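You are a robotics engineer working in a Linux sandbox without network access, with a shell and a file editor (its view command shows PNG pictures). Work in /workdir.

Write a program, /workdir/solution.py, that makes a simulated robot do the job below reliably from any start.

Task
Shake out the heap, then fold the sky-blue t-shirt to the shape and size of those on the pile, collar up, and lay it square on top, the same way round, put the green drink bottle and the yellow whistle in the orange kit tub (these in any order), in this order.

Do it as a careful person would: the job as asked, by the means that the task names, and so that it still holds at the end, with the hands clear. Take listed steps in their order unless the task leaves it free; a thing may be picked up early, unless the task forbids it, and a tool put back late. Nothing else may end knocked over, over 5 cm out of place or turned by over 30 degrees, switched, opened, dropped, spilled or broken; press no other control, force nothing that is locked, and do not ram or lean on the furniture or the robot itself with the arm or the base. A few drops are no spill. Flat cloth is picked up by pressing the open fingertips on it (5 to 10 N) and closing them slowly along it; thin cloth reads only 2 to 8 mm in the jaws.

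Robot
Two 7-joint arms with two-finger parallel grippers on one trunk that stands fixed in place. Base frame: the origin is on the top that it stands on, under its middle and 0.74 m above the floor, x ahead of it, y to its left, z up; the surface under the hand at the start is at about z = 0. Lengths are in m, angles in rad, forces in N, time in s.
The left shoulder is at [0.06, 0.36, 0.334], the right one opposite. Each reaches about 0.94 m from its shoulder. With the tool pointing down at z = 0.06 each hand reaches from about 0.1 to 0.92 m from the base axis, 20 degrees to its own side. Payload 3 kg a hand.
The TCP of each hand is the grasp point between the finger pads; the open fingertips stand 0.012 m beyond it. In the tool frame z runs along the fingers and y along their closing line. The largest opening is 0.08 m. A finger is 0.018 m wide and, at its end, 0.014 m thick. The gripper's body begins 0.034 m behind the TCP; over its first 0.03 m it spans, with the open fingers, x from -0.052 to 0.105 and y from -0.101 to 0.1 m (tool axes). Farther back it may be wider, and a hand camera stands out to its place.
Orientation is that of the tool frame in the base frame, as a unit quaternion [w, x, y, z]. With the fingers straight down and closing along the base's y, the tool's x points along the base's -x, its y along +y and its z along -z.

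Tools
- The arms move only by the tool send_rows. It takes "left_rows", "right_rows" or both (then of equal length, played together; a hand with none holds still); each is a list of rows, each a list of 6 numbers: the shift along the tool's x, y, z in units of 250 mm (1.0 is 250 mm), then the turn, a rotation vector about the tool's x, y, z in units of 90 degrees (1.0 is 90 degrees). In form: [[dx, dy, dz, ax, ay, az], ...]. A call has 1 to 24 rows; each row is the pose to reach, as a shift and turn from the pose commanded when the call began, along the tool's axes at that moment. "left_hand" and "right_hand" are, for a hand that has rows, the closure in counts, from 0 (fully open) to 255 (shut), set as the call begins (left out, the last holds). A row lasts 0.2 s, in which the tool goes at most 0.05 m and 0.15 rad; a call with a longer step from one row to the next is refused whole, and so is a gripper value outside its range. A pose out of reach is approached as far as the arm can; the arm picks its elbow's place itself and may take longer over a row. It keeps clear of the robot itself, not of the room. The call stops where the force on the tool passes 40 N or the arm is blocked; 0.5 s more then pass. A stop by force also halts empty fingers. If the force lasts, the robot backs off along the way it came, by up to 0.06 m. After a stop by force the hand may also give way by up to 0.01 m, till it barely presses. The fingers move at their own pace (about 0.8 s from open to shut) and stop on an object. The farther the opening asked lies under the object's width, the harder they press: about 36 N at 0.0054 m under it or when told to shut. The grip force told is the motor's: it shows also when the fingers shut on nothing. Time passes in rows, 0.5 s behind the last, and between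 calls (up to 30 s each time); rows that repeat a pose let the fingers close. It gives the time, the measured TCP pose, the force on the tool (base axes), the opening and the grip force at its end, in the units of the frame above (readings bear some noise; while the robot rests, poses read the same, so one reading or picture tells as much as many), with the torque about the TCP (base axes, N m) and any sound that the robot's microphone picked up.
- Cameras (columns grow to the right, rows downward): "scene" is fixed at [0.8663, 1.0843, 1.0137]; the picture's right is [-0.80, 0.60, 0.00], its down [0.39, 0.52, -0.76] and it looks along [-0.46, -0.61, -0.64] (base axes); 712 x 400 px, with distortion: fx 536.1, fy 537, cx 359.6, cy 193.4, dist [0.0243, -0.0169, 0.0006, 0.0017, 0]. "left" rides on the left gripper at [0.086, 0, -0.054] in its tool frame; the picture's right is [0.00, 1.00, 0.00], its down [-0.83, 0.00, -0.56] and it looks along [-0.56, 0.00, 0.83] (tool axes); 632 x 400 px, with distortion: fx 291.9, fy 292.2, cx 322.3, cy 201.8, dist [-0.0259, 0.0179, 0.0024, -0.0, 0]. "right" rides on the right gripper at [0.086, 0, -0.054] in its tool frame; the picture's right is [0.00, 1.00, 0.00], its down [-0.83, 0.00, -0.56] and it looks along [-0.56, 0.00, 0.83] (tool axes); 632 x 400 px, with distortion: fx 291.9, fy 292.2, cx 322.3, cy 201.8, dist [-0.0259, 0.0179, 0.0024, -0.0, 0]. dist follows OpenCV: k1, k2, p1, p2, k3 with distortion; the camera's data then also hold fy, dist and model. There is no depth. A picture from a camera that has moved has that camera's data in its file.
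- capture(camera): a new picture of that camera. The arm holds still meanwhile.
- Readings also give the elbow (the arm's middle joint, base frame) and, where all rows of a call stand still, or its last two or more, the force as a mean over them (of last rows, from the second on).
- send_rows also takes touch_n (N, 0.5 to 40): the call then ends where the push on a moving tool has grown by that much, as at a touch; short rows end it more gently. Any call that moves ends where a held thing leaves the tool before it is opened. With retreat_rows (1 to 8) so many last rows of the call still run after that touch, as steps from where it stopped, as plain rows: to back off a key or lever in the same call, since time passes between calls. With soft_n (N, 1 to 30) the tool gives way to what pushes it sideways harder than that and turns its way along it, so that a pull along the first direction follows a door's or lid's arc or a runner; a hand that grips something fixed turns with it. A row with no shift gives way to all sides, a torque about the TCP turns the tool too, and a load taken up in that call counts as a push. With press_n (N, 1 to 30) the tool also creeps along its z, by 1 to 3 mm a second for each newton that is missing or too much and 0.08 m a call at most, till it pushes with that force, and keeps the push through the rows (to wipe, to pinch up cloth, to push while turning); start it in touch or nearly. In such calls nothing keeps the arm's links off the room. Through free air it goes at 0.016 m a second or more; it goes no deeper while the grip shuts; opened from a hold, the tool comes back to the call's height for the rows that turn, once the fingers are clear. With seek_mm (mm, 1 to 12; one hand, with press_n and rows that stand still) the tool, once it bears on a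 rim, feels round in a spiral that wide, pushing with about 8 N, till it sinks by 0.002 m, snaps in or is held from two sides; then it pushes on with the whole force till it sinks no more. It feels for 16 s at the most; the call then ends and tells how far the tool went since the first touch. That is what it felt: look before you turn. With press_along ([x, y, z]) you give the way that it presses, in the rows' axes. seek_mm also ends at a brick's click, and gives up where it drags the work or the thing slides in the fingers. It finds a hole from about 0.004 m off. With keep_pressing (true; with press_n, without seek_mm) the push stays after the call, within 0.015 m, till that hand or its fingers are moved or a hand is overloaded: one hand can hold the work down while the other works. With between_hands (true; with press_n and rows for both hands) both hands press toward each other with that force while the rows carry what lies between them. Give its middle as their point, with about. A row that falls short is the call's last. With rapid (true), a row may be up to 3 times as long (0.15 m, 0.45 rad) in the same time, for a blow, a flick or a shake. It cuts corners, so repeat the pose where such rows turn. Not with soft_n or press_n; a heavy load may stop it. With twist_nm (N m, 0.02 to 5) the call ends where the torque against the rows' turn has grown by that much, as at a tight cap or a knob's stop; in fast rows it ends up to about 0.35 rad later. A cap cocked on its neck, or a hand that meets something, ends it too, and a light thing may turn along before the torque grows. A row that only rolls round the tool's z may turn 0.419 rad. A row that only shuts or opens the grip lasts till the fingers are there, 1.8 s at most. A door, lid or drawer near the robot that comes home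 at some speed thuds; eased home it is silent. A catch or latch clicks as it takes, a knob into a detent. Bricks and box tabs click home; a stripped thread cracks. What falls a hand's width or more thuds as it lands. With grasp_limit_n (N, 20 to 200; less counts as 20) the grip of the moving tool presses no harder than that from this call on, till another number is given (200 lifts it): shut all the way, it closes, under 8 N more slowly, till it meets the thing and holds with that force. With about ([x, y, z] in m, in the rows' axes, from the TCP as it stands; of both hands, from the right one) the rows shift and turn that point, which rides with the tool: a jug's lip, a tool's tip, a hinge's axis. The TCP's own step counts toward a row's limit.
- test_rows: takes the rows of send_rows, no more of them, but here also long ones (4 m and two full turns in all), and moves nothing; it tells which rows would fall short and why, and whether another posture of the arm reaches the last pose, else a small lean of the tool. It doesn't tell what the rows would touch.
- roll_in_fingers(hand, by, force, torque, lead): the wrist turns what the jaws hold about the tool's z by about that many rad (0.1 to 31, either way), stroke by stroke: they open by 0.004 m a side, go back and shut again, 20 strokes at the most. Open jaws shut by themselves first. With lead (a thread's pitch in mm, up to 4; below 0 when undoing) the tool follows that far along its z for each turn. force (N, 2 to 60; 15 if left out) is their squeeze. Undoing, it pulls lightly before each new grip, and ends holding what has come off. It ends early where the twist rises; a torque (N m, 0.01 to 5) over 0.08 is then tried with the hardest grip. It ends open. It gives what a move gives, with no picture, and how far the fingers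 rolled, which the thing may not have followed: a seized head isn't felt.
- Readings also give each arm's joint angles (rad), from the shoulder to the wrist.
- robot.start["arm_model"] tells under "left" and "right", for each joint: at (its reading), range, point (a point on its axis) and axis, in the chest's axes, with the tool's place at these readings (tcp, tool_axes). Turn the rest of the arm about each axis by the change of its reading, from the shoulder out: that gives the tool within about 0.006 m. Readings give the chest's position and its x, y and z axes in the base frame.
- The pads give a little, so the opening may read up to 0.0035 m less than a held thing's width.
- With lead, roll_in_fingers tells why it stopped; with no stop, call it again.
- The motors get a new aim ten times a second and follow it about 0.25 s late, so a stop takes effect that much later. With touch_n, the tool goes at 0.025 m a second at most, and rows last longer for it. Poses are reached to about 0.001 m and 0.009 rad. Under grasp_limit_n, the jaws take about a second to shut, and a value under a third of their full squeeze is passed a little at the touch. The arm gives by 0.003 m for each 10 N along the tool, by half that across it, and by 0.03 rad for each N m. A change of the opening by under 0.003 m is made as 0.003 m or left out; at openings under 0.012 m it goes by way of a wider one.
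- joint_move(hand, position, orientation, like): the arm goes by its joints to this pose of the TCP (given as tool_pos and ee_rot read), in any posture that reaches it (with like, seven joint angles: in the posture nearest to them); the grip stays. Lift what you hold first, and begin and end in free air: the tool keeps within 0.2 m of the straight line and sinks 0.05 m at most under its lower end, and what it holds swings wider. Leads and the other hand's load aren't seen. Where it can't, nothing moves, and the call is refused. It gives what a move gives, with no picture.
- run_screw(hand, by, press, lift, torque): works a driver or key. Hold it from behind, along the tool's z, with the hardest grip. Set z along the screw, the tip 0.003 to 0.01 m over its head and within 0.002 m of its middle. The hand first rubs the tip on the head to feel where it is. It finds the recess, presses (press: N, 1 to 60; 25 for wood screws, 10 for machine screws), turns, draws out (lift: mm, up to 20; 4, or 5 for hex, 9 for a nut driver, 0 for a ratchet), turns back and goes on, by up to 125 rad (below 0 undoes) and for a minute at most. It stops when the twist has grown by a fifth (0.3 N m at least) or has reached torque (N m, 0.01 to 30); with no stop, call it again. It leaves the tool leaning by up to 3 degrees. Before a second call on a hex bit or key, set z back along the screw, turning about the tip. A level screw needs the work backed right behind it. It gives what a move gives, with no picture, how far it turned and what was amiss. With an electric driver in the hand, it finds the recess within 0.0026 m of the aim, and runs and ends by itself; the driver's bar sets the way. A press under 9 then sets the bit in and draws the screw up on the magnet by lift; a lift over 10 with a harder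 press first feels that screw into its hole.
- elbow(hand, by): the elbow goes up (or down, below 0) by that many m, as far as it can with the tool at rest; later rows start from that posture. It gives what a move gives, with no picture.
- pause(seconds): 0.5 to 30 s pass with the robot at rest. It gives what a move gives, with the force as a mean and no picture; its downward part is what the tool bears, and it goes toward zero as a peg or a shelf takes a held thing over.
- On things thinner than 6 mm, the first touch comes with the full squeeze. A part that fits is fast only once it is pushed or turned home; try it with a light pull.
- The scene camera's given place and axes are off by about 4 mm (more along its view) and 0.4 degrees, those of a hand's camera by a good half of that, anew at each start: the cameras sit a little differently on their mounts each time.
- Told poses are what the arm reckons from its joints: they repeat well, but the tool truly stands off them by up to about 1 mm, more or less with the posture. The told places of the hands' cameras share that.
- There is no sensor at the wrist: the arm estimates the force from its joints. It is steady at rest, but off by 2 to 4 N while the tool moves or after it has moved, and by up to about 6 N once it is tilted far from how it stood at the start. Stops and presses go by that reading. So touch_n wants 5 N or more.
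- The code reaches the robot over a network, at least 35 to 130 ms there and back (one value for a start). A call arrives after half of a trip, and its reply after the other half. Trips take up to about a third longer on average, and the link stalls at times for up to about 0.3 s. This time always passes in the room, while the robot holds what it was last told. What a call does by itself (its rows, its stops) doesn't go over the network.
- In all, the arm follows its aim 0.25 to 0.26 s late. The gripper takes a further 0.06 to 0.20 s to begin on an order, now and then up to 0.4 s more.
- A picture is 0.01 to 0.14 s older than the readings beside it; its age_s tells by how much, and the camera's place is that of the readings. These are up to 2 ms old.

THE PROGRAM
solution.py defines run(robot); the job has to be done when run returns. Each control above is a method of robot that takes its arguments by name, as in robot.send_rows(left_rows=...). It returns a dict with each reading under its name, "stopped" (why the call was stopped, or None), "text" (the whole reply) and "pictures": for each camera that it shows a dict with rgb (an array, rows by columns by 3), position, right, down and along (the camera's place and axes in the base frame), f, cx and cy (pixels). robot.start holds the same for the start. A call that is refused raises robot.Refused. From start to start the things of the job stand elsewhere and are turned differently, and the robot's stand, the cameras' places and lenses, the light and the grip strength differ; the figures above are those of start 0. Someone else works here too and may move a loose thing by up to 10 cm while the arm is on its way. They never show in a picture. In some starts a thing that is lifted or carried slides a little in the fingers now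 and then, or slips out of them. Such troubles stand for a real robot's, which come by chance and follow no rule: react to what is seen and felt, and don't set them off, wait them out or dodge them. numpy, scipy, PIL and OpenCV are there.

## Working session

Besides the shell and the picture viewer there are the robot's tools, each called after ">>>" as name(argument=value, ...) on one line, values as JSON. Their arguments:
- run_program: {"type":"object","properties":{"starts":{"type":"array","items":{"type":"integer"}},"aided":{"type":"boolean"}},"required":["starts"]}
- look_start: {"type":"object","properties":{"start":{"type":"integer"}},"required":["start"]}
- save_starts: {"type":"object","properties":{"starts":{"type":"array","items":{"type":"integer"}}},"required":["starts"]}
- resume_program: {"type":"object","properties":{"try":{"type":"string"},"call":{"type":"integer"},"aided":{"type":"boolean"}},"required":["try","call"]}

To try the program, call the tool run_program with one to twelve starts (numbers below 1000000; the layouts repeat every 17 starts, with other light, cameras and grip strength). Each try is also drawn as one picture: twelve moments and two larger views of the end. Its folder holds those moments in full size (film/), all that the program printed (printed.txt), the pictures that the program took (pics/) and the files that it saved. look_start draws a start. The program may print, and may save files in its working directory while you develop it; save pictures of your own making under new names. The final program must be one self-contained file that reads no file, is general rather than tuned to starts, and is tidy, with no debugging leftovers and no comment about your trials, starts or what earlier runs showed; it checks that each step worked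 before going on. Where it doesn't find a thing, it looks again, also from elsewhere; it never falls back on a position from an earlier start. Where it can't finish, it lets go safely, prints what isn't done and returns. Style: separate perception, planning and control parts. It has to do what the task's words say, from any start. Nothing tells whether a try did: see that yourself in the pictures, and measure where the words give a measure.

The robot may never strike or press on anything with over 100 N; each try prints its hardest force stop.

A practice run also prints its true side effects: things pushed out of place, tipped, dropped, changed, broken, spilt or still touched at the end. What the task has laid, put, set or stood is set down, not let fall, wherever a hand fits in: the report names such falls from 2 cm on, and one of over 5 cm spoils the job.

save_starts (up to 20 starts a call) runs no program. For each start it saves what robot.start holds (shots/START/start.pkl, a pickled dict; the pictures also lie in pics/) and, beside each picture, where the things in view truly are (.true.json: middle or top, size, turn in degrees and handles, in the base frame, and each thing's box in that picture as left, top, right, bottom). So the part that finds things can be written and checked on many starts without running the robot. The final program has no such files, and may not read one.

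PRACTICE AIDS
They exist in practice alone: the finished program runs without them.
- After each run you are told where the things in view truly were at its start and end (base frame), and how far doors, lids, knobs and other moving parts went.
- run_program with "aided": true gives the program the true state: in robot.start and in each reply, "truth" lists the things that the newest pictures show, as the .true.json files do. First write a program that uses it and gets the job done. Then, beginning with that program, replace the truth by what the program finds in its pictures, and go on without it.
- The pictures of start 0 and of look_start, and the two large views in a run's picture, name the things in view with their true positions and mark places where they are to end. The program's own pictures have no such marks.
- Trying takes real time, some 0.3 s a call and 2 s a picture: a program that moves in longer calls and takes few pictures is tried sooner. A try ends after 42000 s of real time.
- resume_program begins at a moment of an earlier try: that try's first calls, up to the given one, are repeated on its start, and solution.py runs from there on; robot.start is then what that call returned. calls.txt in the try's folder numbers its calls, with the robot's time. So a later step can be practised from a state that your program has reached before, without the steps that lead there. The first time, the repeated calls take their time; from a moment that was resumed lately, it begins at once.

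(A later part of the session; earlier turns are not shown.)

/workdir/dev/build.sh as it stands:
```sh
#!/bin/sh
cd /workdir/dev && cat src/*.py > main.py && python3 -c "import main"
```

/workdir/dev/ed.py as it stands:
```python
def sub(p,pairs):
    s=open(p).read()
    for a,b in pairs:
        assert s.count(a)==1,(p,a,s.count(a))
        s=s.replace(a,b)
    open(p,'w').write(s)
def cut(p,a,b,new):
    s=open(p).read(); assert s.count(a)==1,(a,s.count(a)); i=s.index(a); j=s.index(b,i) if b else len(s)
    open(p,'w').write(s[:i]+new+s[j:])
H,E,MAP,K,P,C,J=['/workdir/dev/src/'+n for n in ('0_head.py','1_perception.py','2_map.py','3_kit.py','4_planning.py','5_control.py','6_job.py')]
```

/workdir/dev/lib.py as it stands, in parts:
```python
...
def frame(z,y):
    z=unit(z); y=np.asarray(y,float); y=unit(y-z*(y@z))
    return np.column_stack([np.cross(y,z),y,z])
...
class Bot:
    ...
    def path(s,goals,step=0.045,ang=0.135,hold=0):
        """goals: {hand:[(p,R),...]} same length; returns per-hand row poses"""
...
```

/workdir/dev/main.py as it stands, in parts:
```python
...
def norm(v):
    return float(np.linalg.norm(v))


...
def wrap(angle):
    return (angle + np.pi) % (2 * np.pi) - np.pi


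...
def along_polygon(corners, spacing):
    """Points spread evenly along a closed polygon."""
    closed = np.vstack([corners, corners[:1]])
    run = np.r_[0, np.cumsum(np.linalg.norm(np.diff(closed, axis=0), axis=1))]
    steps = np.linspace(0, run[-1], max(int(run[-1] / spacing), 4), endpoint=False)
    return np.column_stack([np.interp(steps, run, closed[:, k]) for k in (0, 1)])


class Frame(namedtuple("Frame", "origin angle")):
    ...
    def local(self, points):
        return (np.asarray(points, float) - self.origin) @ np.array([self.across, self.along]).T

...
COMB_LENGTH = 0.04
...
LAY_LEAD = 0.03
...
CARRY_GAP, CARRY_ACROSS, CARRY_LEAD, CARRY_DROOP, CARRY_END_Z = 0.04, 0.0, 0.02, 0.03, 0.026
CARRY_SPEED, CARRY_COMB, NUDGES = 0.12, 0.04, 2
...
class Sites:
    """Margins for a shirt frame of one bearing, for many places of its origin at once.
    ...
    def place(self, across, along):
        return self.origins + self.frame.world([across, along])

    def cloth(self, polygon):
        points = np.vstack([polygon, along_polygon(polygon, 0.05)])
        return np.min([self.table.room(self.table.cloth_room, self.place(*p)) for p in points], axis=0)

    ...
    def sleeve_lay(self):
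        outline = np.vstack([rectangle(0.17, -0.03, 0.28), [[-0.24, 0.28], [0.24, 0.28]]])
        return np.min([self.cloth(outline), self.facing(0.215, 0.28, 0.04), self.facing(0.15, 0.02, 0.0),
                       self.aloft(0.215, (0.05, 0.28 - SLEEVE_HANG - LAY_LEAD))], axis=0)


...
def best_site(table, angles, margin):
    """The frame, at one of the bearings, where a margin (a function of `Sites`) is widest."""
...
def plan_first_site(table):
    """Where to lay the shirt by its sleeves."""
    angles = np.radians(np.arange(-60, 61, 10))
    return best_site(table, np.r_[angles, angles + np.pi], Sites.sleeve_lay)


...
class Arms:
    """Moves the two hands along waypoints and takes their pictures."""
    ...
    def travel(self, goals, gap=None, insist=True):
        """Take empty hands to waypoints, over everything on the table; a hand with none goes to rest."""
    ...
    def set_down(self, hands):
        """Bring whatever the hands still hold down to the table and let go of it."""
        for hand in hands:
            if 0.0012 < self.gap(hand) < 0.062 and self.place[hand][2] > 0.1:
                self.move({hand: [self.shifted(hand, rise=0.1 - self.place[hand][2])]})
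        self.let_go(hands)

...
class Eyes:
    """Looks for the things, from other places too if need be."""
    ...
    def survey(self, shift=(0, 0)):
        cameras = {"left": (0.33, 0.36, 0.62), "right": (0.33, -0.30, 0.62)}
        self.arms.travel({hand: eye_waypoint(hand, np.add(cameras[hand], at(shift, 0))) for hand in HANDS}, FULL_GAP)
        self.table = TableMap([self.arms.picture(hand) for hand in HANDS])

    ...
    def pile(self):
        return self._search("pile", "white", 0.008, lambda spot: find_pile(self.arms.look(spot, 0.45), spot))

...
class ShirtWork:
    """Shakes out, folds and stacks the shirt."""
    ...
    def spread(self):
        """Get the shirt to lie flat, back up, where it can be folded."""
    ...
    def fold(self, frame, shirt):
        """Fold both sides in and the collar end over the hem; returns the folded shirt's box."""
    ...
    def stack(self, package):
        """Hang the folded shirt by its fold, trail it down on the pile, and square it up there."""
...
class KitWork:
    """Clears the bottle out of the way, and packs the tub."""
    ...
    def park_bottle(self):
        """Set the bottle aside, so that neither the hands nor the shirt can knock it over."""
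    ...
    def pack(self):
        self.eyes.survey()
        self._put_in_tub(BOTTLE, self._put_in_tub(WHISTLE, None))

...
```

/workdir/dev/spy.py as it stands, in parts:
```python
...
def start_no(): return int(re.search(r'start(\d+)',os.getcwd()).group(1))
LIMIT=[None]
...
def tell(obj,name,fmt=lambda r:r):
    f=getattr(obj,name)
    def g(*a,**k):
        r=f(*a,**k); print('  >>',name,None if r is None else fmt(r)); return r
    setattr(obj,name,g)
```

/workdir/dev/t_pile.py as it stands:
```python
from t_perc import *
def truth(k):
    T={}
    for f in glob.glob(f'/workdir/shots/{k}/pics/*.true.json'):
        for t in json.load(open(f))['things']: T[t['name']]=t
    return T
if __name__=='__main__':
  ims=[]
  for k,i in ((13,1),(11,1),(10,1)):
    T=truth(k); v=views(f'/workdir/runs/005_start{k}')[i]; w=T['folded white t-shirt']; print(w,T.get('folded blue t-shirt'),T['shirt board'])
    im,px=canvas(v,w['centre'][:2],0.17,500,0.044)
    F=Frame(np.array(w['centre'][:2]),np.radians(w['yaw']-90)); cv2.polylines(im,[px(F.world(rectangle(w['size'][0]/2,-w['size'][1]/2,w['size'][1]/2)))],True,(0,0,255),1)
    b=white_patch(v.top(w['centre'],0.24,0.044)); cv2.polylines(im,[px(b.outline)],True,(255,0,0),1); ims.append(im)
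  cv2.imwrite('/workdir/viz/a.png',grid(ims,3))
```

```bash
cd /workdir/dev; cat src/1_perception.py src/3_kit.py; cat spy.py
```

```text
# =============================================================================
# Perception
# =============================================================================

# Where the open fingers show in a hand camera (normalised image coordinates, right half).
FINGER_IN_VIEW = np.array([[0.31, 0.19], [0.66, 0.19], [1.2, 0.70], [1.2, 0.9], [0.45, 0.9], [0.31, 0.58]])

# Materials by log(R/G) and log(B/G), both relative to the table's colour.
MATERIALS = {
    "table": lambda r, b: (np.abs(r) < 0.09) & (np.abs(b) < 0.13) & (r + 0.6 * b < 0.095),
    "white": lambda r, b: (r + 0.6 * b > 0.11) & (r > 0) & (r < 0.2) & (b > 0.03) & (b < 0.32),
    "shirt": lambda r, b: (b - r > 0.36) & (r < -0.1) & (b > 0.1),
    "wood": lambda r, b: (r > 0.1) & (r < 0.47) & (b < 0.05) & (b > -0.45),
    "orange": lambda r, b: (r > 0.47) & (b < -0.22),
    "yellow": lambda r, b: (r > 0.02) & (r < 0.40) & (b < -0.52),
    "green": lambda r, b: (r < -0.3) & (b < -0.25),
}


class View:
    """A picture of a hand camera, with the camera's model and its colour cast taken out."""

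    def __init__(self, picture, cast=None):
        self.origin = np.array(picture["position"], float)
        u, _, vt = np.linalg.svd(np.array([picture[k] for k in ("right", "down", "along")], float))
        self.axes = u @ vt
        self.focal = np.array([picture["f"], picture.get("fy", picture["f"])])
        self.centre = np.array([picture["cx"], picture["cy"]])
        self.distortion = np.array(picture.get("dist", [0] * 5), float)
        self.rgb = cv2.GaussianBlur(np.asarray(picture["rgb"], np.float32), (0, 0), 0.8)
        clear = np.ones(self.rgb.shape[:2], np.uint8)
        for side in (-1, 1):
            cv2.fillPoly(clear, [np.int32(FINGER_IN_VIEW * [side, 1] * self.focal + self.centre)], 0)
        self.clear = clear
        self.cast = self._table_colour() if cast is None else cast

    def _table_colour(self):
        """The commonest colour of the surface in front of the robot, as log(R/G) and log(B/G)."""
        top = TopView(self, (0.40, self.origin[1] / 2), (0.24, 0.32), 0.0, 0.006, cast=np.zeros(2))
        colours = np.column_stack([top.red[top.seen], top.blue[top.seen]])
        cast = np.median(colours, axis=0)
        for radius in (0.2, 0.08):
            cast = np.median(colours[np.linalg.norm(colours - cast, axis=1) < radius], axis=0)
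        return cast

    def project(self, points):
        """Pixels of points; those behind the camera fall far outside the picture."""
        local = (np.asarray(points, float) - self.origin) @ self.axes.T
        x, y = (local[..., k] / np.maximum(local[..., 2], 1e-3) for k in (0, 1))
        k1, k2, p1, p2, k3 = self.distortion
        r2 = np.minimum(x * x + y * y, 2.5)
        gain = 1 + r2 * (k1 + r2 * (k2 + r2 * k3))
        bent = np.stack([x * gain + 2 * p1 * x * y + p2 * (r2 + 2 * x * x),
                         y * gain + p1 * (r2 + 2 * y * y) + 2 * p2 * x * y], -1)
        return np.where(local[..., 2:] > 0.01, bent * self.focal + self.centre, -1e4)

    def top(self, centre, half, z=0.0, cell=0.0015):
        return TopView(self, centre, (half, half), z, cell, self.cast)


class TopView:
    """A picture laid onto the level plane at height z; rows run along x, columns along y."""

    def __init__(self, view, centre, half, z, cell, cast):
        self.cell, self.z = cell, z
        self.corner = np.asarray(centre, float)[:2] - half
        shape = np.round(2 * np.asarray(half) / cell).astype(int)
        self.xy = self.corner + cell * np.moveaxis(np.indices(shape), 0, -1)
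        pixels = view.project(np.dstack([self.xy, np.full(shape, z)])).astype(np.float32)
        self.seen = cv2.remap(view.clear, pixels, None, cv2.INTER_NEAREST) > 0
        level = np.log(cv2.remap(view.rgb, pixels, None, cv2.INTER_LINEAR, borderMode=cv2.BORDER_REPLICATE) + 6)
        self.light = level[..., 1]
        self.red = level[..., 0] - self.light - cast[0]
        self.blue = level[..., 2] - self.light - cast[1]

    def mask(self, material):
        return MATERIALS[material](self.red, self.blue) & self.seen

    def blob(self, mask, least_area, bridge=0.0, smooth=0.003):
        """The mask's chief patch near the middle, with its holes filled; None if it is too small."""
        mask = mask.astype(np.uint8)
        for operation, size in ((cv2.MORPH_OPEN, smooth), (cv2.MORPH_CLOSE, bridge)):
            width = 2 * int(size / self.cell / 2) + 1
            mask = cv2.morphologyEx(mask, operation, cv2.getStructuringElement(cv2.MORPH_ELLIPSE, (width, width)))
        labels, count = ndimage.label(mask)
        if count == 0:
            return None
        weight = 1 / (1 + (np.linalg.norm(self.xy - self.xy.mean((0, 1)), axis=-1) / 0.1) ** 4)
        patch = ndimage.binary_fill_holes(labels == 1 + np.argmax(np.bincount(labels.ravel(), weight.ravel())[1:]))
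        return Blob(self, patch) if patch.sum() * self.cell ** 2 >= least_area else None


class Blob:
    """A patch of a top view, with its outline running counter-clockwise."""

    SPACING = 0.002

    def __init__(self, top, patch):
        self.top, self.patch = top, patch
        self.points = top.xy[patch]
        self.area = len(self.points) * top.cell ** 2
        self.centre = self.points.mean(0)
        contours, _ = cv2.findContours(patch.astype(np.uint8), cv2.RETR_EXTERNAL, cv2.CHAIN_APPROX_NONE)
        edge = top.corner + top.cell * max(contours, key=len)[:, 0, ::-1].astype(float)
        if cv2.contourArea(np.float32(edge), oriented=True) < 0:
            edge = edge[::-1]
        self.outline = along_polygon(ndimage.gaussian_filter1d(edge, 1.0, axis=0, mode="wrap"), self.SPACING)
        self.whole = not (patch & ~ndimage.binary_erosion(top.seen, iterations=2)).any()

    def covers(self, points):
        cells = np.round((np.atleast_2d(points) - self.top.corner) / self.top.cell).astype(int)
        inside = ((cells >= 0) & (cells < self.patch.shape)).all(1)
        return inside & self.patch[tuple(np.where(inside[:, None], cells, 0).T)]

    def extreme(self, direction, near, radius):
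        """The outline's outermost point in a direction, among those near a place."""
        distance = np.linalg.norm(self.outline - near, axis=1)
        close = self.outline[distance <= max(radius, distance.min())]
        return close[np.argmax(close @ direction)]

    def corners(self, arm=0.02, least_turn=0.6):
        """Convex corners of the outline: (index, turn, inward direction)."""
        n = int(arm / self.SPACING)
        back, ahead = (np.roll(self.outline, k, 0) - self.outline for k in (n, -n))
        turn = wrap(np.arctan2(ahead[:, 1], ahead[:, 0]) - np.arctan2(-back[:, 1], -back[:, 0]))
        peaks = (turn > least_turn) & (turn == ndimage.maximum_filter1d(turn, 2 * n + 1, mode="wrap"))
        return [(i, turn[i], unit(unit(back[i]) + unit(ahead[i]))) for i in np.flatnonzero(peaks)]


Box = namedtuple("Box", "frame size")       # of a folded shirt: `along` points from the collar to the fold


def fit_outline(blob, polygon, guesses):
    """The frame that lays a polygon best onto a blob's outline, and the mean misfit."""
    model = along_polygon(polygon, 0.006)
    tree = cKDTree(blob.outline)

    def misfit(q):
        return tree.query(Frame(q[:2], q[2]).world(model))[0]

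    fits = [least_squares(misfit, np.r_[g.origin, g.angle], loss="soft_l1", f_scale=0.004,
                          x_scale=[1, 1, 5], diff_step=1e-3, max_nfev=25) for g in guesses]
    best = min(fits, key=lambda f: f.cost)
    return Frame(best.x[:2], wrap(best.x[2])), float(np.mean(misfit(best.x)))


def fit_box(blob, angle):
    """The rectangle whose sides follow a blob's edges: its frame (at the middle) and its size."""
    for band in (0.03, 0.012, 0.008):
        local = Frame(blob.centre, angle).local(blob.outline)
        low, high = np.percentile(local, [12, 88], axis=0)
        slopes, weights, edges = [], [], np.array([low, high])
        for k in (0, 1):
            inner = np.abs(local[:, 1 - k] - (low + high)[1 - k] / 2) < 0.42 * (high - low)[1 - k]
            for end in (0, 1):
                side = local[inner & (np.abs(local[:, k] - edges[end, k]) < band)]
                if len(side) > 10:
                    edges[end, k] = np.median(side[:, k])
                    slopes.append(np.polyfit(side[:, 1 - k], side[:, k], 1)[0] * (2 * k - 1))
                    weights.append(len(side) ** 2)
        middle = Frame(blob.centre, angle).world(edges.mean(0))
        angle += np.average(slopes, weights=weights) if slopes else 0.0
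    return Frame(middle, wrap(angle)), edges[1] - edges[0]


def bounding_box(blob, angle):
    """Like `fit_box`, but round the blob's outermost points."""
    frame, _ = fit_box(blob, angle)
    low, high = np.percentile(frame.local(blob.outline), [1.5, 98.5], axis=0)
    return Box(frame.shifted(*(low + high) / 2), high - low)


def edge_point(blob, frame, axis, sign, level):
    """The outermost point of a blob along a frame's axis, where the other coordinate is `level`."""
    local = frame.local(blob.points)
    off = np.abs(local[:, 1 - axis] - level)
    row = local[off < off.min() + 0.004]
    point = row.mean(0)
    point[axis] = sign * np.max(sign * row[:, axis])
    return frame.world(point)


def long_axis(blob):
    (_, _), (w, h), degrees = cv2.minAreaRect(np.float32(blob.outline))
    return np.radians(degrees) + (0 if w > h else np.pi / 2)


# --- The shirt ---

def find_shirt(view, near, z=0.003):
    top = view.top(near, 0.42, z)
    return top.blob(top.mask("shirt"), 0.008, bridge=0.006)


def shows_print(shirt, hem):
    """Whether the foot of the white number, which is on the front, shows at its place above the hem."""
    top = shirt.top
    across, along = np.moveaxis(hem.local(top.xy), -1, 0)
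    zone = (np.abs(across) < 0.05) & (along > 0.16) & (along < 0.243)
    pale = zone & ~top.mask("shirt") & ~top.mask("table") & (top.light > np.median(top.light[shirt.patch]) + 0.1)
    return ndimage.binary_opening(pale, iterations=2).sum() * top.cell ** 2 > 1.5e-4


def farthest_corners(shirt):
    """The two sharp corners that lie farthest apart, each as (point, inward direction)."""
    corners = shirt.corners(0.014, 0.3)

    def merit(pair):
        (i, turn_i, _), (j, turn_j, _) = pair
        return norm(shirt.outline[i] - shirt.outline[j]) + 0.025 * (min(turn_i, 1.3) + min(turn_j, 1.3))

    pair = max(((a, b) for k, a in enumerate(corners) for b in corners[:k]), key=merit)
    return [(shirt.outline[i], inward) for i, _, inward in pair]


def neighbouring_corners(shirt):
    """Two pairs of corners: each of the farthest two, with the corner that stands out most beside them."""
    ends = farthest_corners(shirt)
    line = Frame(ends[0][0], bearing(ends[1][0] - ends[0][0]))
    i, _, inward = max(shirt.corners(0.014, 0.3), key=lambda corner: abs(line.local(shirt.outline[corner[0]])[0]))
    ends.sort(key=lambda end: -norm(end[0] - shirt.outline[i]))
    return [[end, (shirt.outline[i], inward)] for end in ends]


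def find_hem(shirt):
    """A straight edge as long as the hem with cloth behind it: its two corners, or None."""
    outline, count = shirt.outline, len(shirt.outline)
    corners = {i for arm in (0.03, 0.05) for i, _, _ in shirt.corners(arm, 0.65)}
    best, best_merit = None, 0.0
    for i in corners:
        for j in corners:
            length = norm(outline[j] - outline[i])
            if not 0.27 < length < 0.36:
                continue
            edge = Frame((outline[i] + outline[j]) / 2, bearing(outline[j] - outline[i]) + np.pi / 2)
            bulge = np.abs(edge.local(outline[np.arange(i, i + (j - i) % count) % count])[:, 1]).max()
            if bulge > 0.035:
                continue
            across, along = np.meshgrid(np.linspace(-0.13, 0.13, 9), np.linspace(0.04, 0.2, 7))
            filled = shirt.covers(edge.world(np.column_stack([across.ravel(), along.ravel()]))).mean()
            beside = shirt.covers(edge.world([[s * 0.2, v] for s in (-1, 1) for v in (0.03, 0.07, 0.11, 0.15)]))
            merit = 2 * filled - 0.6 * beside.mean() - 4 * bulge - 4 * abs(length - 2 * HEM_HALF) - 1.45
            if merit > best_merit:
                best, best_merit = (edge, outline[i], outline[j]), merit
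    if best is None:
        return None
    edge = best[0]
    return [shirt.extreme(sign * edge.across - edge.along, corner, 0.03) for sign, corner in zip((-1, 1), best[1:])]


def hem_frame(corners):
    return Frame((corners[0] + corners[1]) / 2, bearing(corners[1] - corners[0]) + np.pi / 2)


def fit_flat_shirt(shirt, hem):
    """The frame of a shirt that lies flat, with its origin on the hem; None if it is not flat."""
    frame, misfit = fit_outline(shirt, SHIRT_OUTLINE, [hem])
    body = along_polygon(np.vstack([SHIRT_BODY, SHIRT_BODY[::-1] * [-1, 1]]), 0.01)
    collar_out = frame.local(shirt.outline)[:, 1].max() - frame.local(hem.origin)[1] > SHIRT_LENGTH - 0.017
    return frame if misfit < 0.012 and collar_out and shirt.covers(frame.world(body)).mean() > 0.95 else None


def fit_folded_side(shirt, frame, across):
    """The frame, shifted and turned so that the edge of the side folded in runs at `across`."""
    local = frame.local(shirt.outline)
    edge = local[(np.abs(local[:, 0] - across) < 0.045) & (local[:, 1] > 0.05) & (local[:, 1] < 0.36)]
    if len(edge) < 100:
        return None
    slope, offset = np.polyfit(edge[:, 1], edge[:, 0], 1)
    return Frame(frame.world([offset - across, 0]), frame.angle - slope)


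def side_points(shirt, frame, side):
    """Where to take one side of the shirt: at its hem corner and at the tip of its sleeve."""
    corner = frame.local(shirt.extreme(side * frame.across - frame.along, frame.world([side * HEM_HALF, 0]), 0.06))
    tip = frame.local(shirt.extreme(side * frame.across + 0.2 * frame.along, frame.world([side * 0.2, 0.33]), 0.1))
    return [edge_point(shirt, frame, 0, side, along) for along in (corner[1] + CORNER_INSET, tip[1] - CORNER_INSET)]


# --- The pile ---

PILE_SHADE = np.array([0.006, 0.008])       # the rounded, shaded rim that does not show as white

def white_patch(top):
    """White cloth that lies on a wooden board."""
    bases = np.min([np.linalg.norm(top.xy - s, axis=-1) for s in SHOULDER.values()], axis=0) < 0.1
    pale = top.mask("white") & ~bases & (top.light > np.median(top.light[top.mask("table")]) - 0.1)
    return top.blob(pale, 0.012, bridge=0.008, smooth=0.009)


def find_pile(view, near):
    """The top shirt of the pile, if it is wholly in view."""
    blob = white_patch(view.top(near, 0.24, PILE_TOP - 0.012))
    if blob is None or not blob.whole:
        return None
    frame, size = bounding_box(blob, long_axis(blob))
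    if not (0.15 < size[0] < 0.24 and 0.18 < size[1] < 0.29):
        return None
    # The neckline shows as a dark seam near one end.
    light = blob.top.light
    seams = np.maximum(cv2.GaussianBlur(light, (0, 0), 7) - cv2.GaussianBlur(light, (0, 0), 1.5), 0)
    across, along = np.moveaxis(frame.local(blob.top.xy), -1, 0)
    middle = (np.abs(across) < 0.05) & ndimage.binary_erosion(blob.patch, iterations=4)
    darkness = [np.mean(seams[middle & (np.abs(along - end * (size[1] / 2 - 0.045)) < 0.035)] ** 2) for end in (-1, 1)]
    return Box(Frame(frame.origin, wrap(frame.angle + np.pi * (darkness[1] > darkness[0]))), size + PILE_SHADE)


# --- The kit ---

# `frame` has its origin where the thing is grasped, at height z, and `along` toward cap or mouthpiece.
Item = namedtuple("Item", "frame z standing")
RING = toward(np.linspace(0, 2 * np.pi, 24, endpoint=False)).T


def fit_solid(view, blob, solid, guesses):
    """The frame in which a solid (points: across, along, z) shows the blob's hull, and the misfit."""
    seen = (blob.outline @ RING.T).max(0)
    scale = ((view.origin[2] - blob.top.z) / (view.origin[2] - solid[:, 2]))[:, None]

    def misfit(q):
        shown = view.origin[:2] + scale * (Frame(q[:2], q[2]).world(solid[:, :2]) - view.origin[:2])
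        return (shown @ RING.T).max(0) - seen

    best = min((least_squares(misfit, np.r_[blob.centre, angle], loss="soft_l1", f_scale=0.002, x_scale=[1, 1, 10])
                for angle in guesses), key=lambda fit: fit.cost)
    return Frame(best.x[:2], wrap(best.x[2])), float(np.mean(np.abs(best.fun)))


def find_tub(view, near):
    """The tub's frame; `along` runs its long way."""
    top = view.top(near, 0.24, TUB_RIM)
    blob = top.blob(top.mask("orange"), 0.008, bridge=0.012, smooth=0.004)
    if blob is None or not blob.whole:
        return None
    corners = rectangle(TUB_SIZE[1] / 2 - 0.012, 0.012 - TUB_SIZE[0] / 2, TUB_SIZE[0] / 2 - 0.012)
    rim = (corners[:, None] + 0.012 * RING).reshape(-1, 2)
    solid = np.array([at(p, z) for p in rim for z in (TUB_FLOOR, TUB_RIM)])
    frame, misfit = fit_solid(view, blob, solid, [long_axis(blob)])
    return frame if misfit < 0.005 else None


def support_under(view, point):
    """The height of what a standing thing stands on: the table or a board."""
    top = view.top(point, 0.045, BOARD_TOP)
    return BOARD_TOP if top.mask("wood").sum() > 0.35 * top.mask("table").sum() else 0.0


def find_bottle(view, near):
    top = view.top(near, 0.24, 0.05)
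    green = top.mask("green")
    close = ndimage.distance_transform_edt(~ndimage.binary_opening(green)) * top.cell < 0.06
    blob = top.blob(green | (top.mask("white") & close), 0.002, bridge=0.008, smooth=0.005)
    if blob is None or not blob.whole or (green & blob.patch).sum() * top.cell ** 2 < 1e-4:
        return None
    rings = np.array([[*(radius * spoke), height] for height, radius in BOTTLE_PROFILE for spoke in RING])
    upright, upright_misfit = fit_solid(view, blob, rings + [0, 0, BOARD_TOP / 2], [0.0])
    lying, lying_misfit = fit_solid(view, blob, rings[:, [0, 2, 1]] + [0, -BOTTLE_MIDDLE, BOTTLE_RADIUS],
                                    long_axis(blob) + np.array([0, np.pi]))
    if min(upright_misfit, lying_misfit) > 0.008:
        return None
    if upright_misfit < lying_misfit:
        return Item(Frame(upright.origin, 0.0), support_under(view, upright.origin) + BOTTLE_CAP, True)
    return Item(lying, BOTTLE_RADIUS, False)


def find_whistle(view, near):
    top = view.top(near, 0.22, 0.016, 0.001)
    blob = top.blob(top.mask("yellow"), 2.5e-4, bridge=0.004, smooth=0.004)
    if blob is None or not blob.whole:
        return None
    depth = ndimage.distance_transform_edt(blob.patch)
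    chamber = top.xy[depth > 0.85 * depth.max()].mean(0)
    axis = np.linalg.eigh(np.cov(blob.points.T))[1][:, 1]
    return Item(Frame(chamber, bearing(axis * np.sign(axis @ (blob.centre - chamber) + 1e-9))), 0.016, False)


def shows_at(view, point, z, materials):
    """Whether a picture shows one of the materials at a place."""
    top = view.top(point, 0.006, z, 0.001)
    return np.any([top.mask(material) for material in materials], axis=0).mean() > 0.5


"""Practice harness: logs every call, with the true state when there is one."""
import sys,time,os,re,traceback,inspect,pickle
import numpy as np
np.set_printoptions(precision=3,suppress=True,linewidth=200)
def start_no(): return int(re.search(r'start(\d+)',os.getcwd()).group(1))
LIMIT=[None]
class Spy:
    def __init__(s,robot,limit=None):
        s.r=robot; s.start=robot.start; s.Refused=robot.Refused; s.n=0; s.t0=time.time(); s.truth={}; s.shown=None; s.limit=limit; s.hist=[]; s.calls=[('start',{},{k:v for k,v in robot.start.items() if k not in ('pictures','truth')})]
        s.see(robot.start)
    def see(s,r):
        for t in r.get('truth') or []: s.truth[t['name']]=t
    def __getattr__(s,name):
        f=getattr(s.r,name)
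        def call(**kw):
            who='/'.join(fr.function for fr in inspect.stack(0)[1:6][::-1] if fr.function not in ('move','go','<lambda>','<listcomp>','inspect','_search','run','_over'))
            if LIMIT[0] and time.time()-s.t0>LIMIT[0]: raise TimeoutError('practice time limit')
            r=f(**kw); s.n+=1; s.see(r); s.calls.append((name,kw,{k:v for k,v in r.items() if k not in ('pictures','truth')})); pickle.dump(s.calls,open('calls.pkl','wb'))
            if name=='capture': print(f'[{s.n}] capture {kw["camera"]} {who}')
            elif 'left_tool_pos' in r:
                hs=[h for h in ('left','right') if h+'_rows' in kw or kw.get('hand')==h]
                print(f"[{s.n}] {who} t={r['t']} real={time.time()-s.t0:.0f} "+' '.join(f"{h[0].upper()}={np.array(r[h+'_tool_pos'])} F={np.round(r[h+'_force']).astype(int)} g={r[h+'_finger_gap']} q={' '.join('%.1f'%v for v in r[h+'_joint angles'][:3])}" for h in hs)+(f" STOP={r['stopped']}" if r['stopped'] else '')+(' '+name if name!='send_rows' else ''))
                extra=[x for x in r['text'].split('\n') if x and not x.startswith(('left_','right_','chest','t:','left joints','right joints','taken'))]
                if extra and not r['stopped']: print('     ',[e[:200] for e in extra])
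            else: print(f'[{s.n}] {name}',r['text'][:200])
            sh=s.truth.get('sky-blue t-shirt')
            if sh:
                line='h0 %s h1 %s s2 %s s3 %s n %s open %s top %s'%(*sh['own_corners'],sh.get('neck'),sh['lies_open'],sh['top_z'])
                if line!=s.shown and name!='capture': print('        ',line); s.shown=line
            if name=='capture': s.hist.append((s.n,dict(s.truth))); pickle.dump(s.hist,open('truth.pkl','wb'))
            return r
        return call
def logged(f):
    def run(robot):
        out=sys.stdout; sys.stdout=open('log.txt','w',buffering=1)
        try: f(Spy(robot)); msg='ok'
        except Exception: traceback.print_exc(file=sys.stdout); msg=traceback.format_exc()[-200:]
        sys.stdout=out; print(msg)
    return run
def tell(obj,name,fmt=lambda r:r):
    f=getattr(obj,name)
    def g(*a,**k):
        r=f(*a,**k); print('  >>',name,None if r is None else fmt(r)); return r
    setattr(obj,name,g)
```

```bash
cd /workdir/dev; sh build.sh; time python3 t_plan.py
```

```text
0  | near [ 0.31 -0.03]   22 m=[5, 0] | far [0.64 0.18] -135 m=[-9, -10] | first [0.6  0.29]  170 m=[80]
2  | near [0.26 0.04]  -30 m=[22, 25] | far [ 0.47 -0.19]  128 m=[-20, -20] | first [0.52 0.08] -120 m=[46]
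3  | near [0.25 0.08]  -30 m=[16, 18] | far [ 0.63 -0.11]  150 m=[-15, -15] | first [0.42 0.31]    0 m=[40]
5  | near [ 0.26 -0.08]   22 m=[21, 24] | far [ 0.63 -0.07]  150 m=[-10, -6] | first [ 0.56 -0.01]  160 m=[43]
6  | near [0.26 0.04]  -30 m=[28, 25] | far [0.63 0.03] -150 m=[-10, -10] | first [ 0.55 -0.02] -160 m=[50]
7  | near [ 0.25 -0.05]   22 m=[33, 31] | far [0.67 0.  ]  157 m=[-11, -14] | first [0.55 0.03]  160 m=[49]
8  | near [0.29 0.07]  -22 m=[17, 30] | far [ 0.63 -0.1 ]  150 m=[-10, -10] | first [ 0.65 -0.08]  170 m=[40]
10  | near [0.25 0.03]  -22 m=[10, 14] | far [ 0.47 -0.28]  120 m=[-17, -22] | first [0.5  0.09] -120 m=[34]
11  | near [0.26 0.09]  -22 m=[5, 11] | far [ 0.47 -0.19]  128 m=[-20, -20] | first [0.54 0.02] -160 m=[24]
13  | near [0.24 0.08]  -30 m=[16, 15] | far [ 0.63 -0.08]  150 m=[-15, -10] | first [0.41 0.31]    0 m=[40]
15  | near [ 0.25 -0.04]   30 m=[20, 24] | far [0.58 0.19] -135 m=[-5, -3] | first [0.56 0.31]  170 m=[80]
16  | near [0.27 0.11]  -30 m=[7, 10] | far [ 0.63 -0.09]  150 m=[-3, -8] | first [0.43 0.31]    0 m=[37]
real	0m26.858s
user	0m26.947s
sys	0m0.104s
```

View /workdir/viz/a.png

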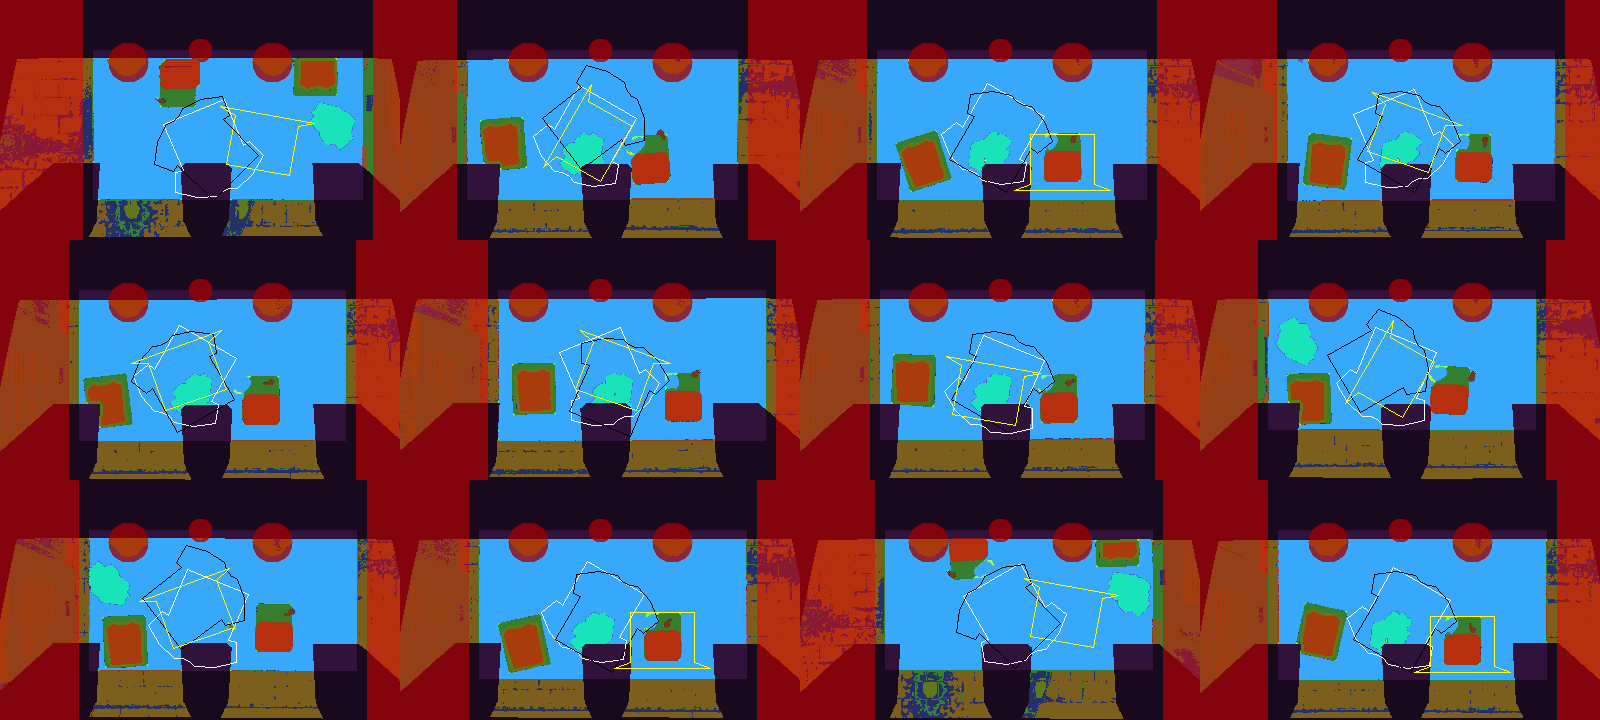

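```bash
cd /workdir/dev; python3 - <<'EOF'
from ed import *
sub(P,[("""        points = np.vstack([polygon, along_polygon(polygon, 0.05)])
""","""        inner = (polygon + polygon.mean(0)) / 2
        points = np.vstack([polygon, along_polygon(polygon, 0.05), along_polygon(inner, 0.08)])
"""),
("""    return best_site(table, np.r_[angles, angles + np.pi], Sites.sleeve_lay)
""","""    return best_site(table, np.r_[angles, angles + np.pi], lambda sites: np.minimum(sites.sleeve_lay(), 0.03)
                     - 0.05 * np.linalg.norm(sites.place(0, 0.14) - table.middle, axis=1))
""")])
EOF
sh build.sh; python3 t_plan.py; cat /workdir/runs/010_start1/solution.py
```

```text
0  | near [ 0.31 -0.03]   22 m=[5, 0] | far [0.64 0.18] -135 m=[-9, -10] | first [0.55 0.13] -140 m=[31]
2  | near [0.26 0.04]  -30 m=[22, 25] | far [ 0.47 -0.19]  128 m=[-20, -20] | first [0.5  0.13] -120 m=[34]
3  | near [0.25 0.08]  -30 m=[16, 18] | far [ 0.63 -0.11]  150 m=[-15, -15] | first [0.5  0.15] -130 m=[27]
5  | near [ 0.26 -0.08]   22 m=[21, 24] | far [ 0.63 -0.07]  150 m=[-10, -6] | first [0.51 0.17] -130 m=[33]
6  | near [0.26 0.04]  -30 m=[28, 25] | far [0.63 0.03] -150 m=[-10, -10] | first [0.51 0.17] -130 m=[30]
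7  | near [ 0.25 -0.05]   22 m=[33, 31] | far [0.67 0.  ]  157 m=[-11, -14] | first [ 0.55 -0.01]  150 m=[34]
8  | near [0.29 0.07]  -22 m=[17, 30] | far [ 0.63 -0.1 ]  150 m=[-10, -10] | first [0.5  0.16] -130 m=[30]
10  | near [0.25 0.03]  -22 m=[10, 14] | far [ 0.47 -0.28]  120 m=[-17, -22] | first [0.5  0.09] -120 m=[34]
11  | near [0.26 0.09]  -22 m=[5, 11] | far [ 0.47 -0.19]  128 m=[-20, -20] | first [0.49 0.16] -120 m=[21]
13  | near [0.24 0.08]  -30 m=[16, 15] | far [ 0.63 -0.08]  150 m=[-15, -10] | first [0.5  0.15] -130 m=[29]
15  | near [ 0.25 -0.04]   30 m=[20, 24] | far [0.58 0.19] -135 m=[-5, -3] | first [ 0.5  -0.06]  120 m=[36]
16  | near [0.27 0.11]  -30 m=[7, 10] | far [ 0.63 -0.09]  150 m=[-3, -8] | first [0.51 0.17] -130 m=[30]
import sys; sys.path.insert(0,'/workdir/dev')
from spy import *
import main as M
V={1:{},2:dict(PINCH_GAP=.025,CARRY_GAP=.03),3:dict(PINCH_GAP=.042,CARRY_GAP=.05),5:dict(SIDE_ARC=.6,CROSS_ARC=.92,CARRY_Z=.075),
   6:dict(COMB_GAP=.012,COMB_HEIGHT=.003),7:dict(CARRY_ACROSS=0.0),8:dict(CARRY_Z=.12,SIDE_ARC=.95),12:dict(CARRY_COMB=False,COMB_HEIGHT=.009),
   13:dict(PINCH_OUTSIDE=.009),14:dict(LAY_SPEED=.2,FOLD_SPEED=.12,CARRY_SPEED=.08),16:dict(PINCH_OUTSIDE=-.004,PINCH_GAP=.028),10:{}}
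@logged
def run(robot):
    LIMIT[0]=7200
    for k,v in V[start_no()].items(): setattr(M,k,v)
    M.SIZE_TOLERANCE=0.07; M.NUDGES=1
    arms=M.Arms(robot); eyes=M.Eyes(arms); kit=M.KitWork(arms,eyes)
    for n in ('item','pile'): tell(eyes,n)
    for n in ('plan_folding_site','plan_first_site','plan_halfway_site','find_hem','fit_flat_shirt','shows_print','side_points','bounding_box','farthest_corners'): tell(M,n)
    tell(arms,'pinch')
    eyes.survey(); kit.park_bottle()
    W=M.ShirtWork(arms,eyes,eyes.pile())
    try: W.stack(W.fold(*W.spread()))
    except (M.Trouble,M.Spoilt) as e: print('TROUBLE',e); arms.set_down(M.HANDS)
    arms.travel({hand: arms.rest_waypoint(hand) for hand in M.HANDS}, 0.08)
```

View /workdir/viz/a.png

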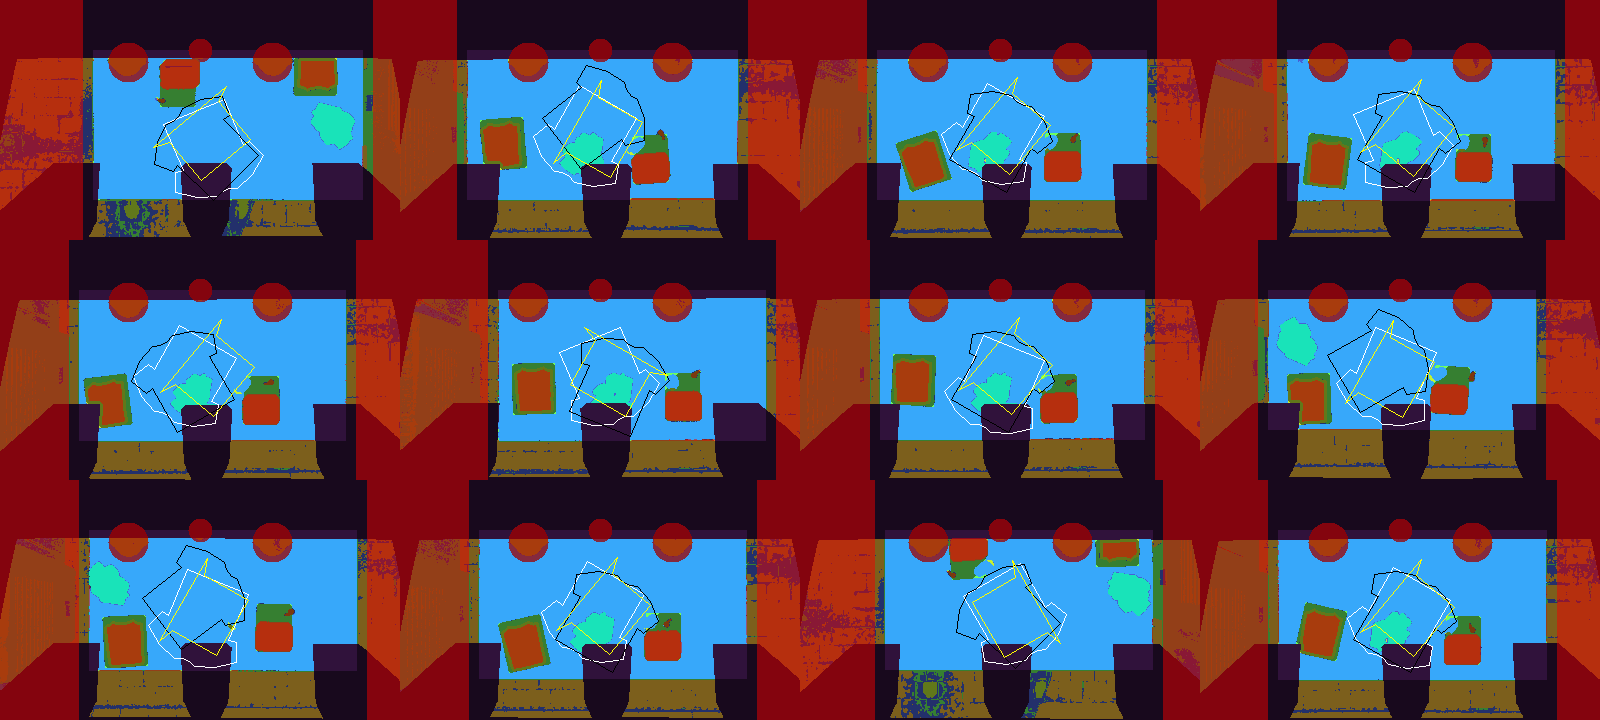

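```bash
cd /workdir/dev; python3 - <<'EOF'
from ed import *
sub(P,[("""    return best_site(table, np.r_[angles, angles + np.pi], lambda sites: np.minimum(sites.sleeve_lay(), 0.03)
                     - 0.05 * np.linalg.norm(sites.place(0, 0.14) - table.middle, axis=1))
""","""
    def merit(sites):
        off_middle = np.linalg.norm(sites.place(0, 0.14) - table.middle, axis=1)
        return np.minimum(sites.sleeve_lay(), 0.03) - 0.05 * off_middle - 0.02 * abs(np.sin(sites.angle))

    return best_site(table, np.r_[angles, angles + np.pi], merit)
""")])
EOF
sh build.sh; python3 t_plan.py | cut -d'|' -f1,4; timeout 500 python3 t_job.py 3 15 2>&1 | tail -30
```

```text
0  | first [0.61 0.06] -180 m=[33]
2  | first [ 0.65 -0.11]  170 m=[31]
3  | first [0.55 0.01] -160 m=[30]
5  | first [0.58 0.  ] -180 m=[30]
6  | first [ 0.61 -0.07] -180 m=[30]
7  | first [0.6  0.04] -180 m=[30]
8  | first [ 0.64 -0.07]  170 m=[30]
10  | first [ 0.53 -0.06] -160 m=[25]
11  | first [0.58 0.  ] -180 m=[21]
13  | first [0.54 0.01] -160 m=[30]
15  | first [0.6  0.04] -180 m=[30]
16  | first [ 0.64 -0.06]  170 m=[30]
start 3 far False
  lay at [0.55 0.01] -160
  lay at [0.25 0.08] -30
  carry right [ 0.41 -0.02  0.01  1.05  0.  ] [ 0.64 -0.36  0.08  1.92  0.  ]
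  calls 47 t 106 cpu 3 bad 0 []
start 3 far True
  lay at [0.55 0.01] -160
  lay at [ 0.63 -0.11] 150
  carry right [ 0.47 -0.02  0.01  1.05  0.  ] [ 0.64 -0.36  0.08 -1.22  0.  ]
  calls 47 t 107 cpu 3 bad 0 []
start 15 far False
  drag left [0.4  0.69 0.01 0.39 0.  ] [0.32 0.04 0.03 0.39 0.  ]
  lay at [0.6  0.04] -180
  lay at [ 0.25 -0.04] 30
  carry left [ 0.41  0.05  0.01 -1.04  0.  ] [0.02 0.57 0.08 1.57 0.  ]
  calls 54 t 118 cpu 4 bad 0 []
start 15 far True
  drag left [0.4  0.69 0.01 0.39 0.  ] [0.32 0.04 0.03 0.39 0.  ]
  lay at [0.6  0.04] -180
  lay at [0.58 0.19] -135
  carry left [ 0.45  0.06  0.01 -3.93  0.  ] [0.02 0.57 0.08 1.57 0.  ]
  calls 55 t 125 cpu 4 bad 0 []
```

```bash
cd /workdir; cat > solution.py <<'EOF'
import sys; sys.path.insert(0,'/workdir/dev')
from spy import *
import main as M
V={0:{},15:dict(CARRY_COMB=0),4:dict(CARRY_ACROSS=1.0),9:dict(CARRY_COMB=0,CARRY_END_Z=.035),10:dict(CARRY_LEAD=.05),11:dict(CARRY_ACROSS=1.0,CARRY_COMB=0),
   1:{},2:dict(CARRY_COMB=0),3:dict(CARRY_ACROSS=1.0),5:dict(CARRY_GAP=.055,COMB_LENGTH=.025),6:dict(CARRY_SPEED=.22,LAY_LEAD=.06),7:dict(CARRY_GAP=.03,CARRY_COMB=.02,LAY_LEAD=.0)}
@logged
def run(robot):
    LIMIT[0]=5400
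    for k,v in V[start_no()].items(): setattr(M,k,v)
    M.SIZE_TOLERANCE=0.07; M.NUDGES=0
    arms=M.Arms(robot); eyes=M.Eyes(arms); kit=M.KitWork(arms,eyes)
    for n in ('item','pile'): tell(eyes,n)
    for n in ('plan_folding_site','plan_first_site','find_hem','fit_flat_shirt','fit_folded_side','shows_print','side_points','bounding_box','farthest_corners'): tell(M,n)
    tell(arms,'pinch')
    eyes.survey(); kit.park_bottle()
    W=M.ShirtWork(arms,eyes,eyes.pile())
    try:
        p=W.stack(W.fold(*W.spread()))
        print('CARRIED',W.pile.frame.local(p.frame.origin),np.degrees(M.wrap(p.frame.angle-W.pile.frame.angle)),p.size)
    except (M.Trouble,M.Spoilt) as e: print('TROUBLE',e); arms.set_down(M.HANDS)
    kit.pack()
    arms.travel({}, 0.08)
EOF
cp dev/main.py dev/main_013.py
```

```text
(no output)
```

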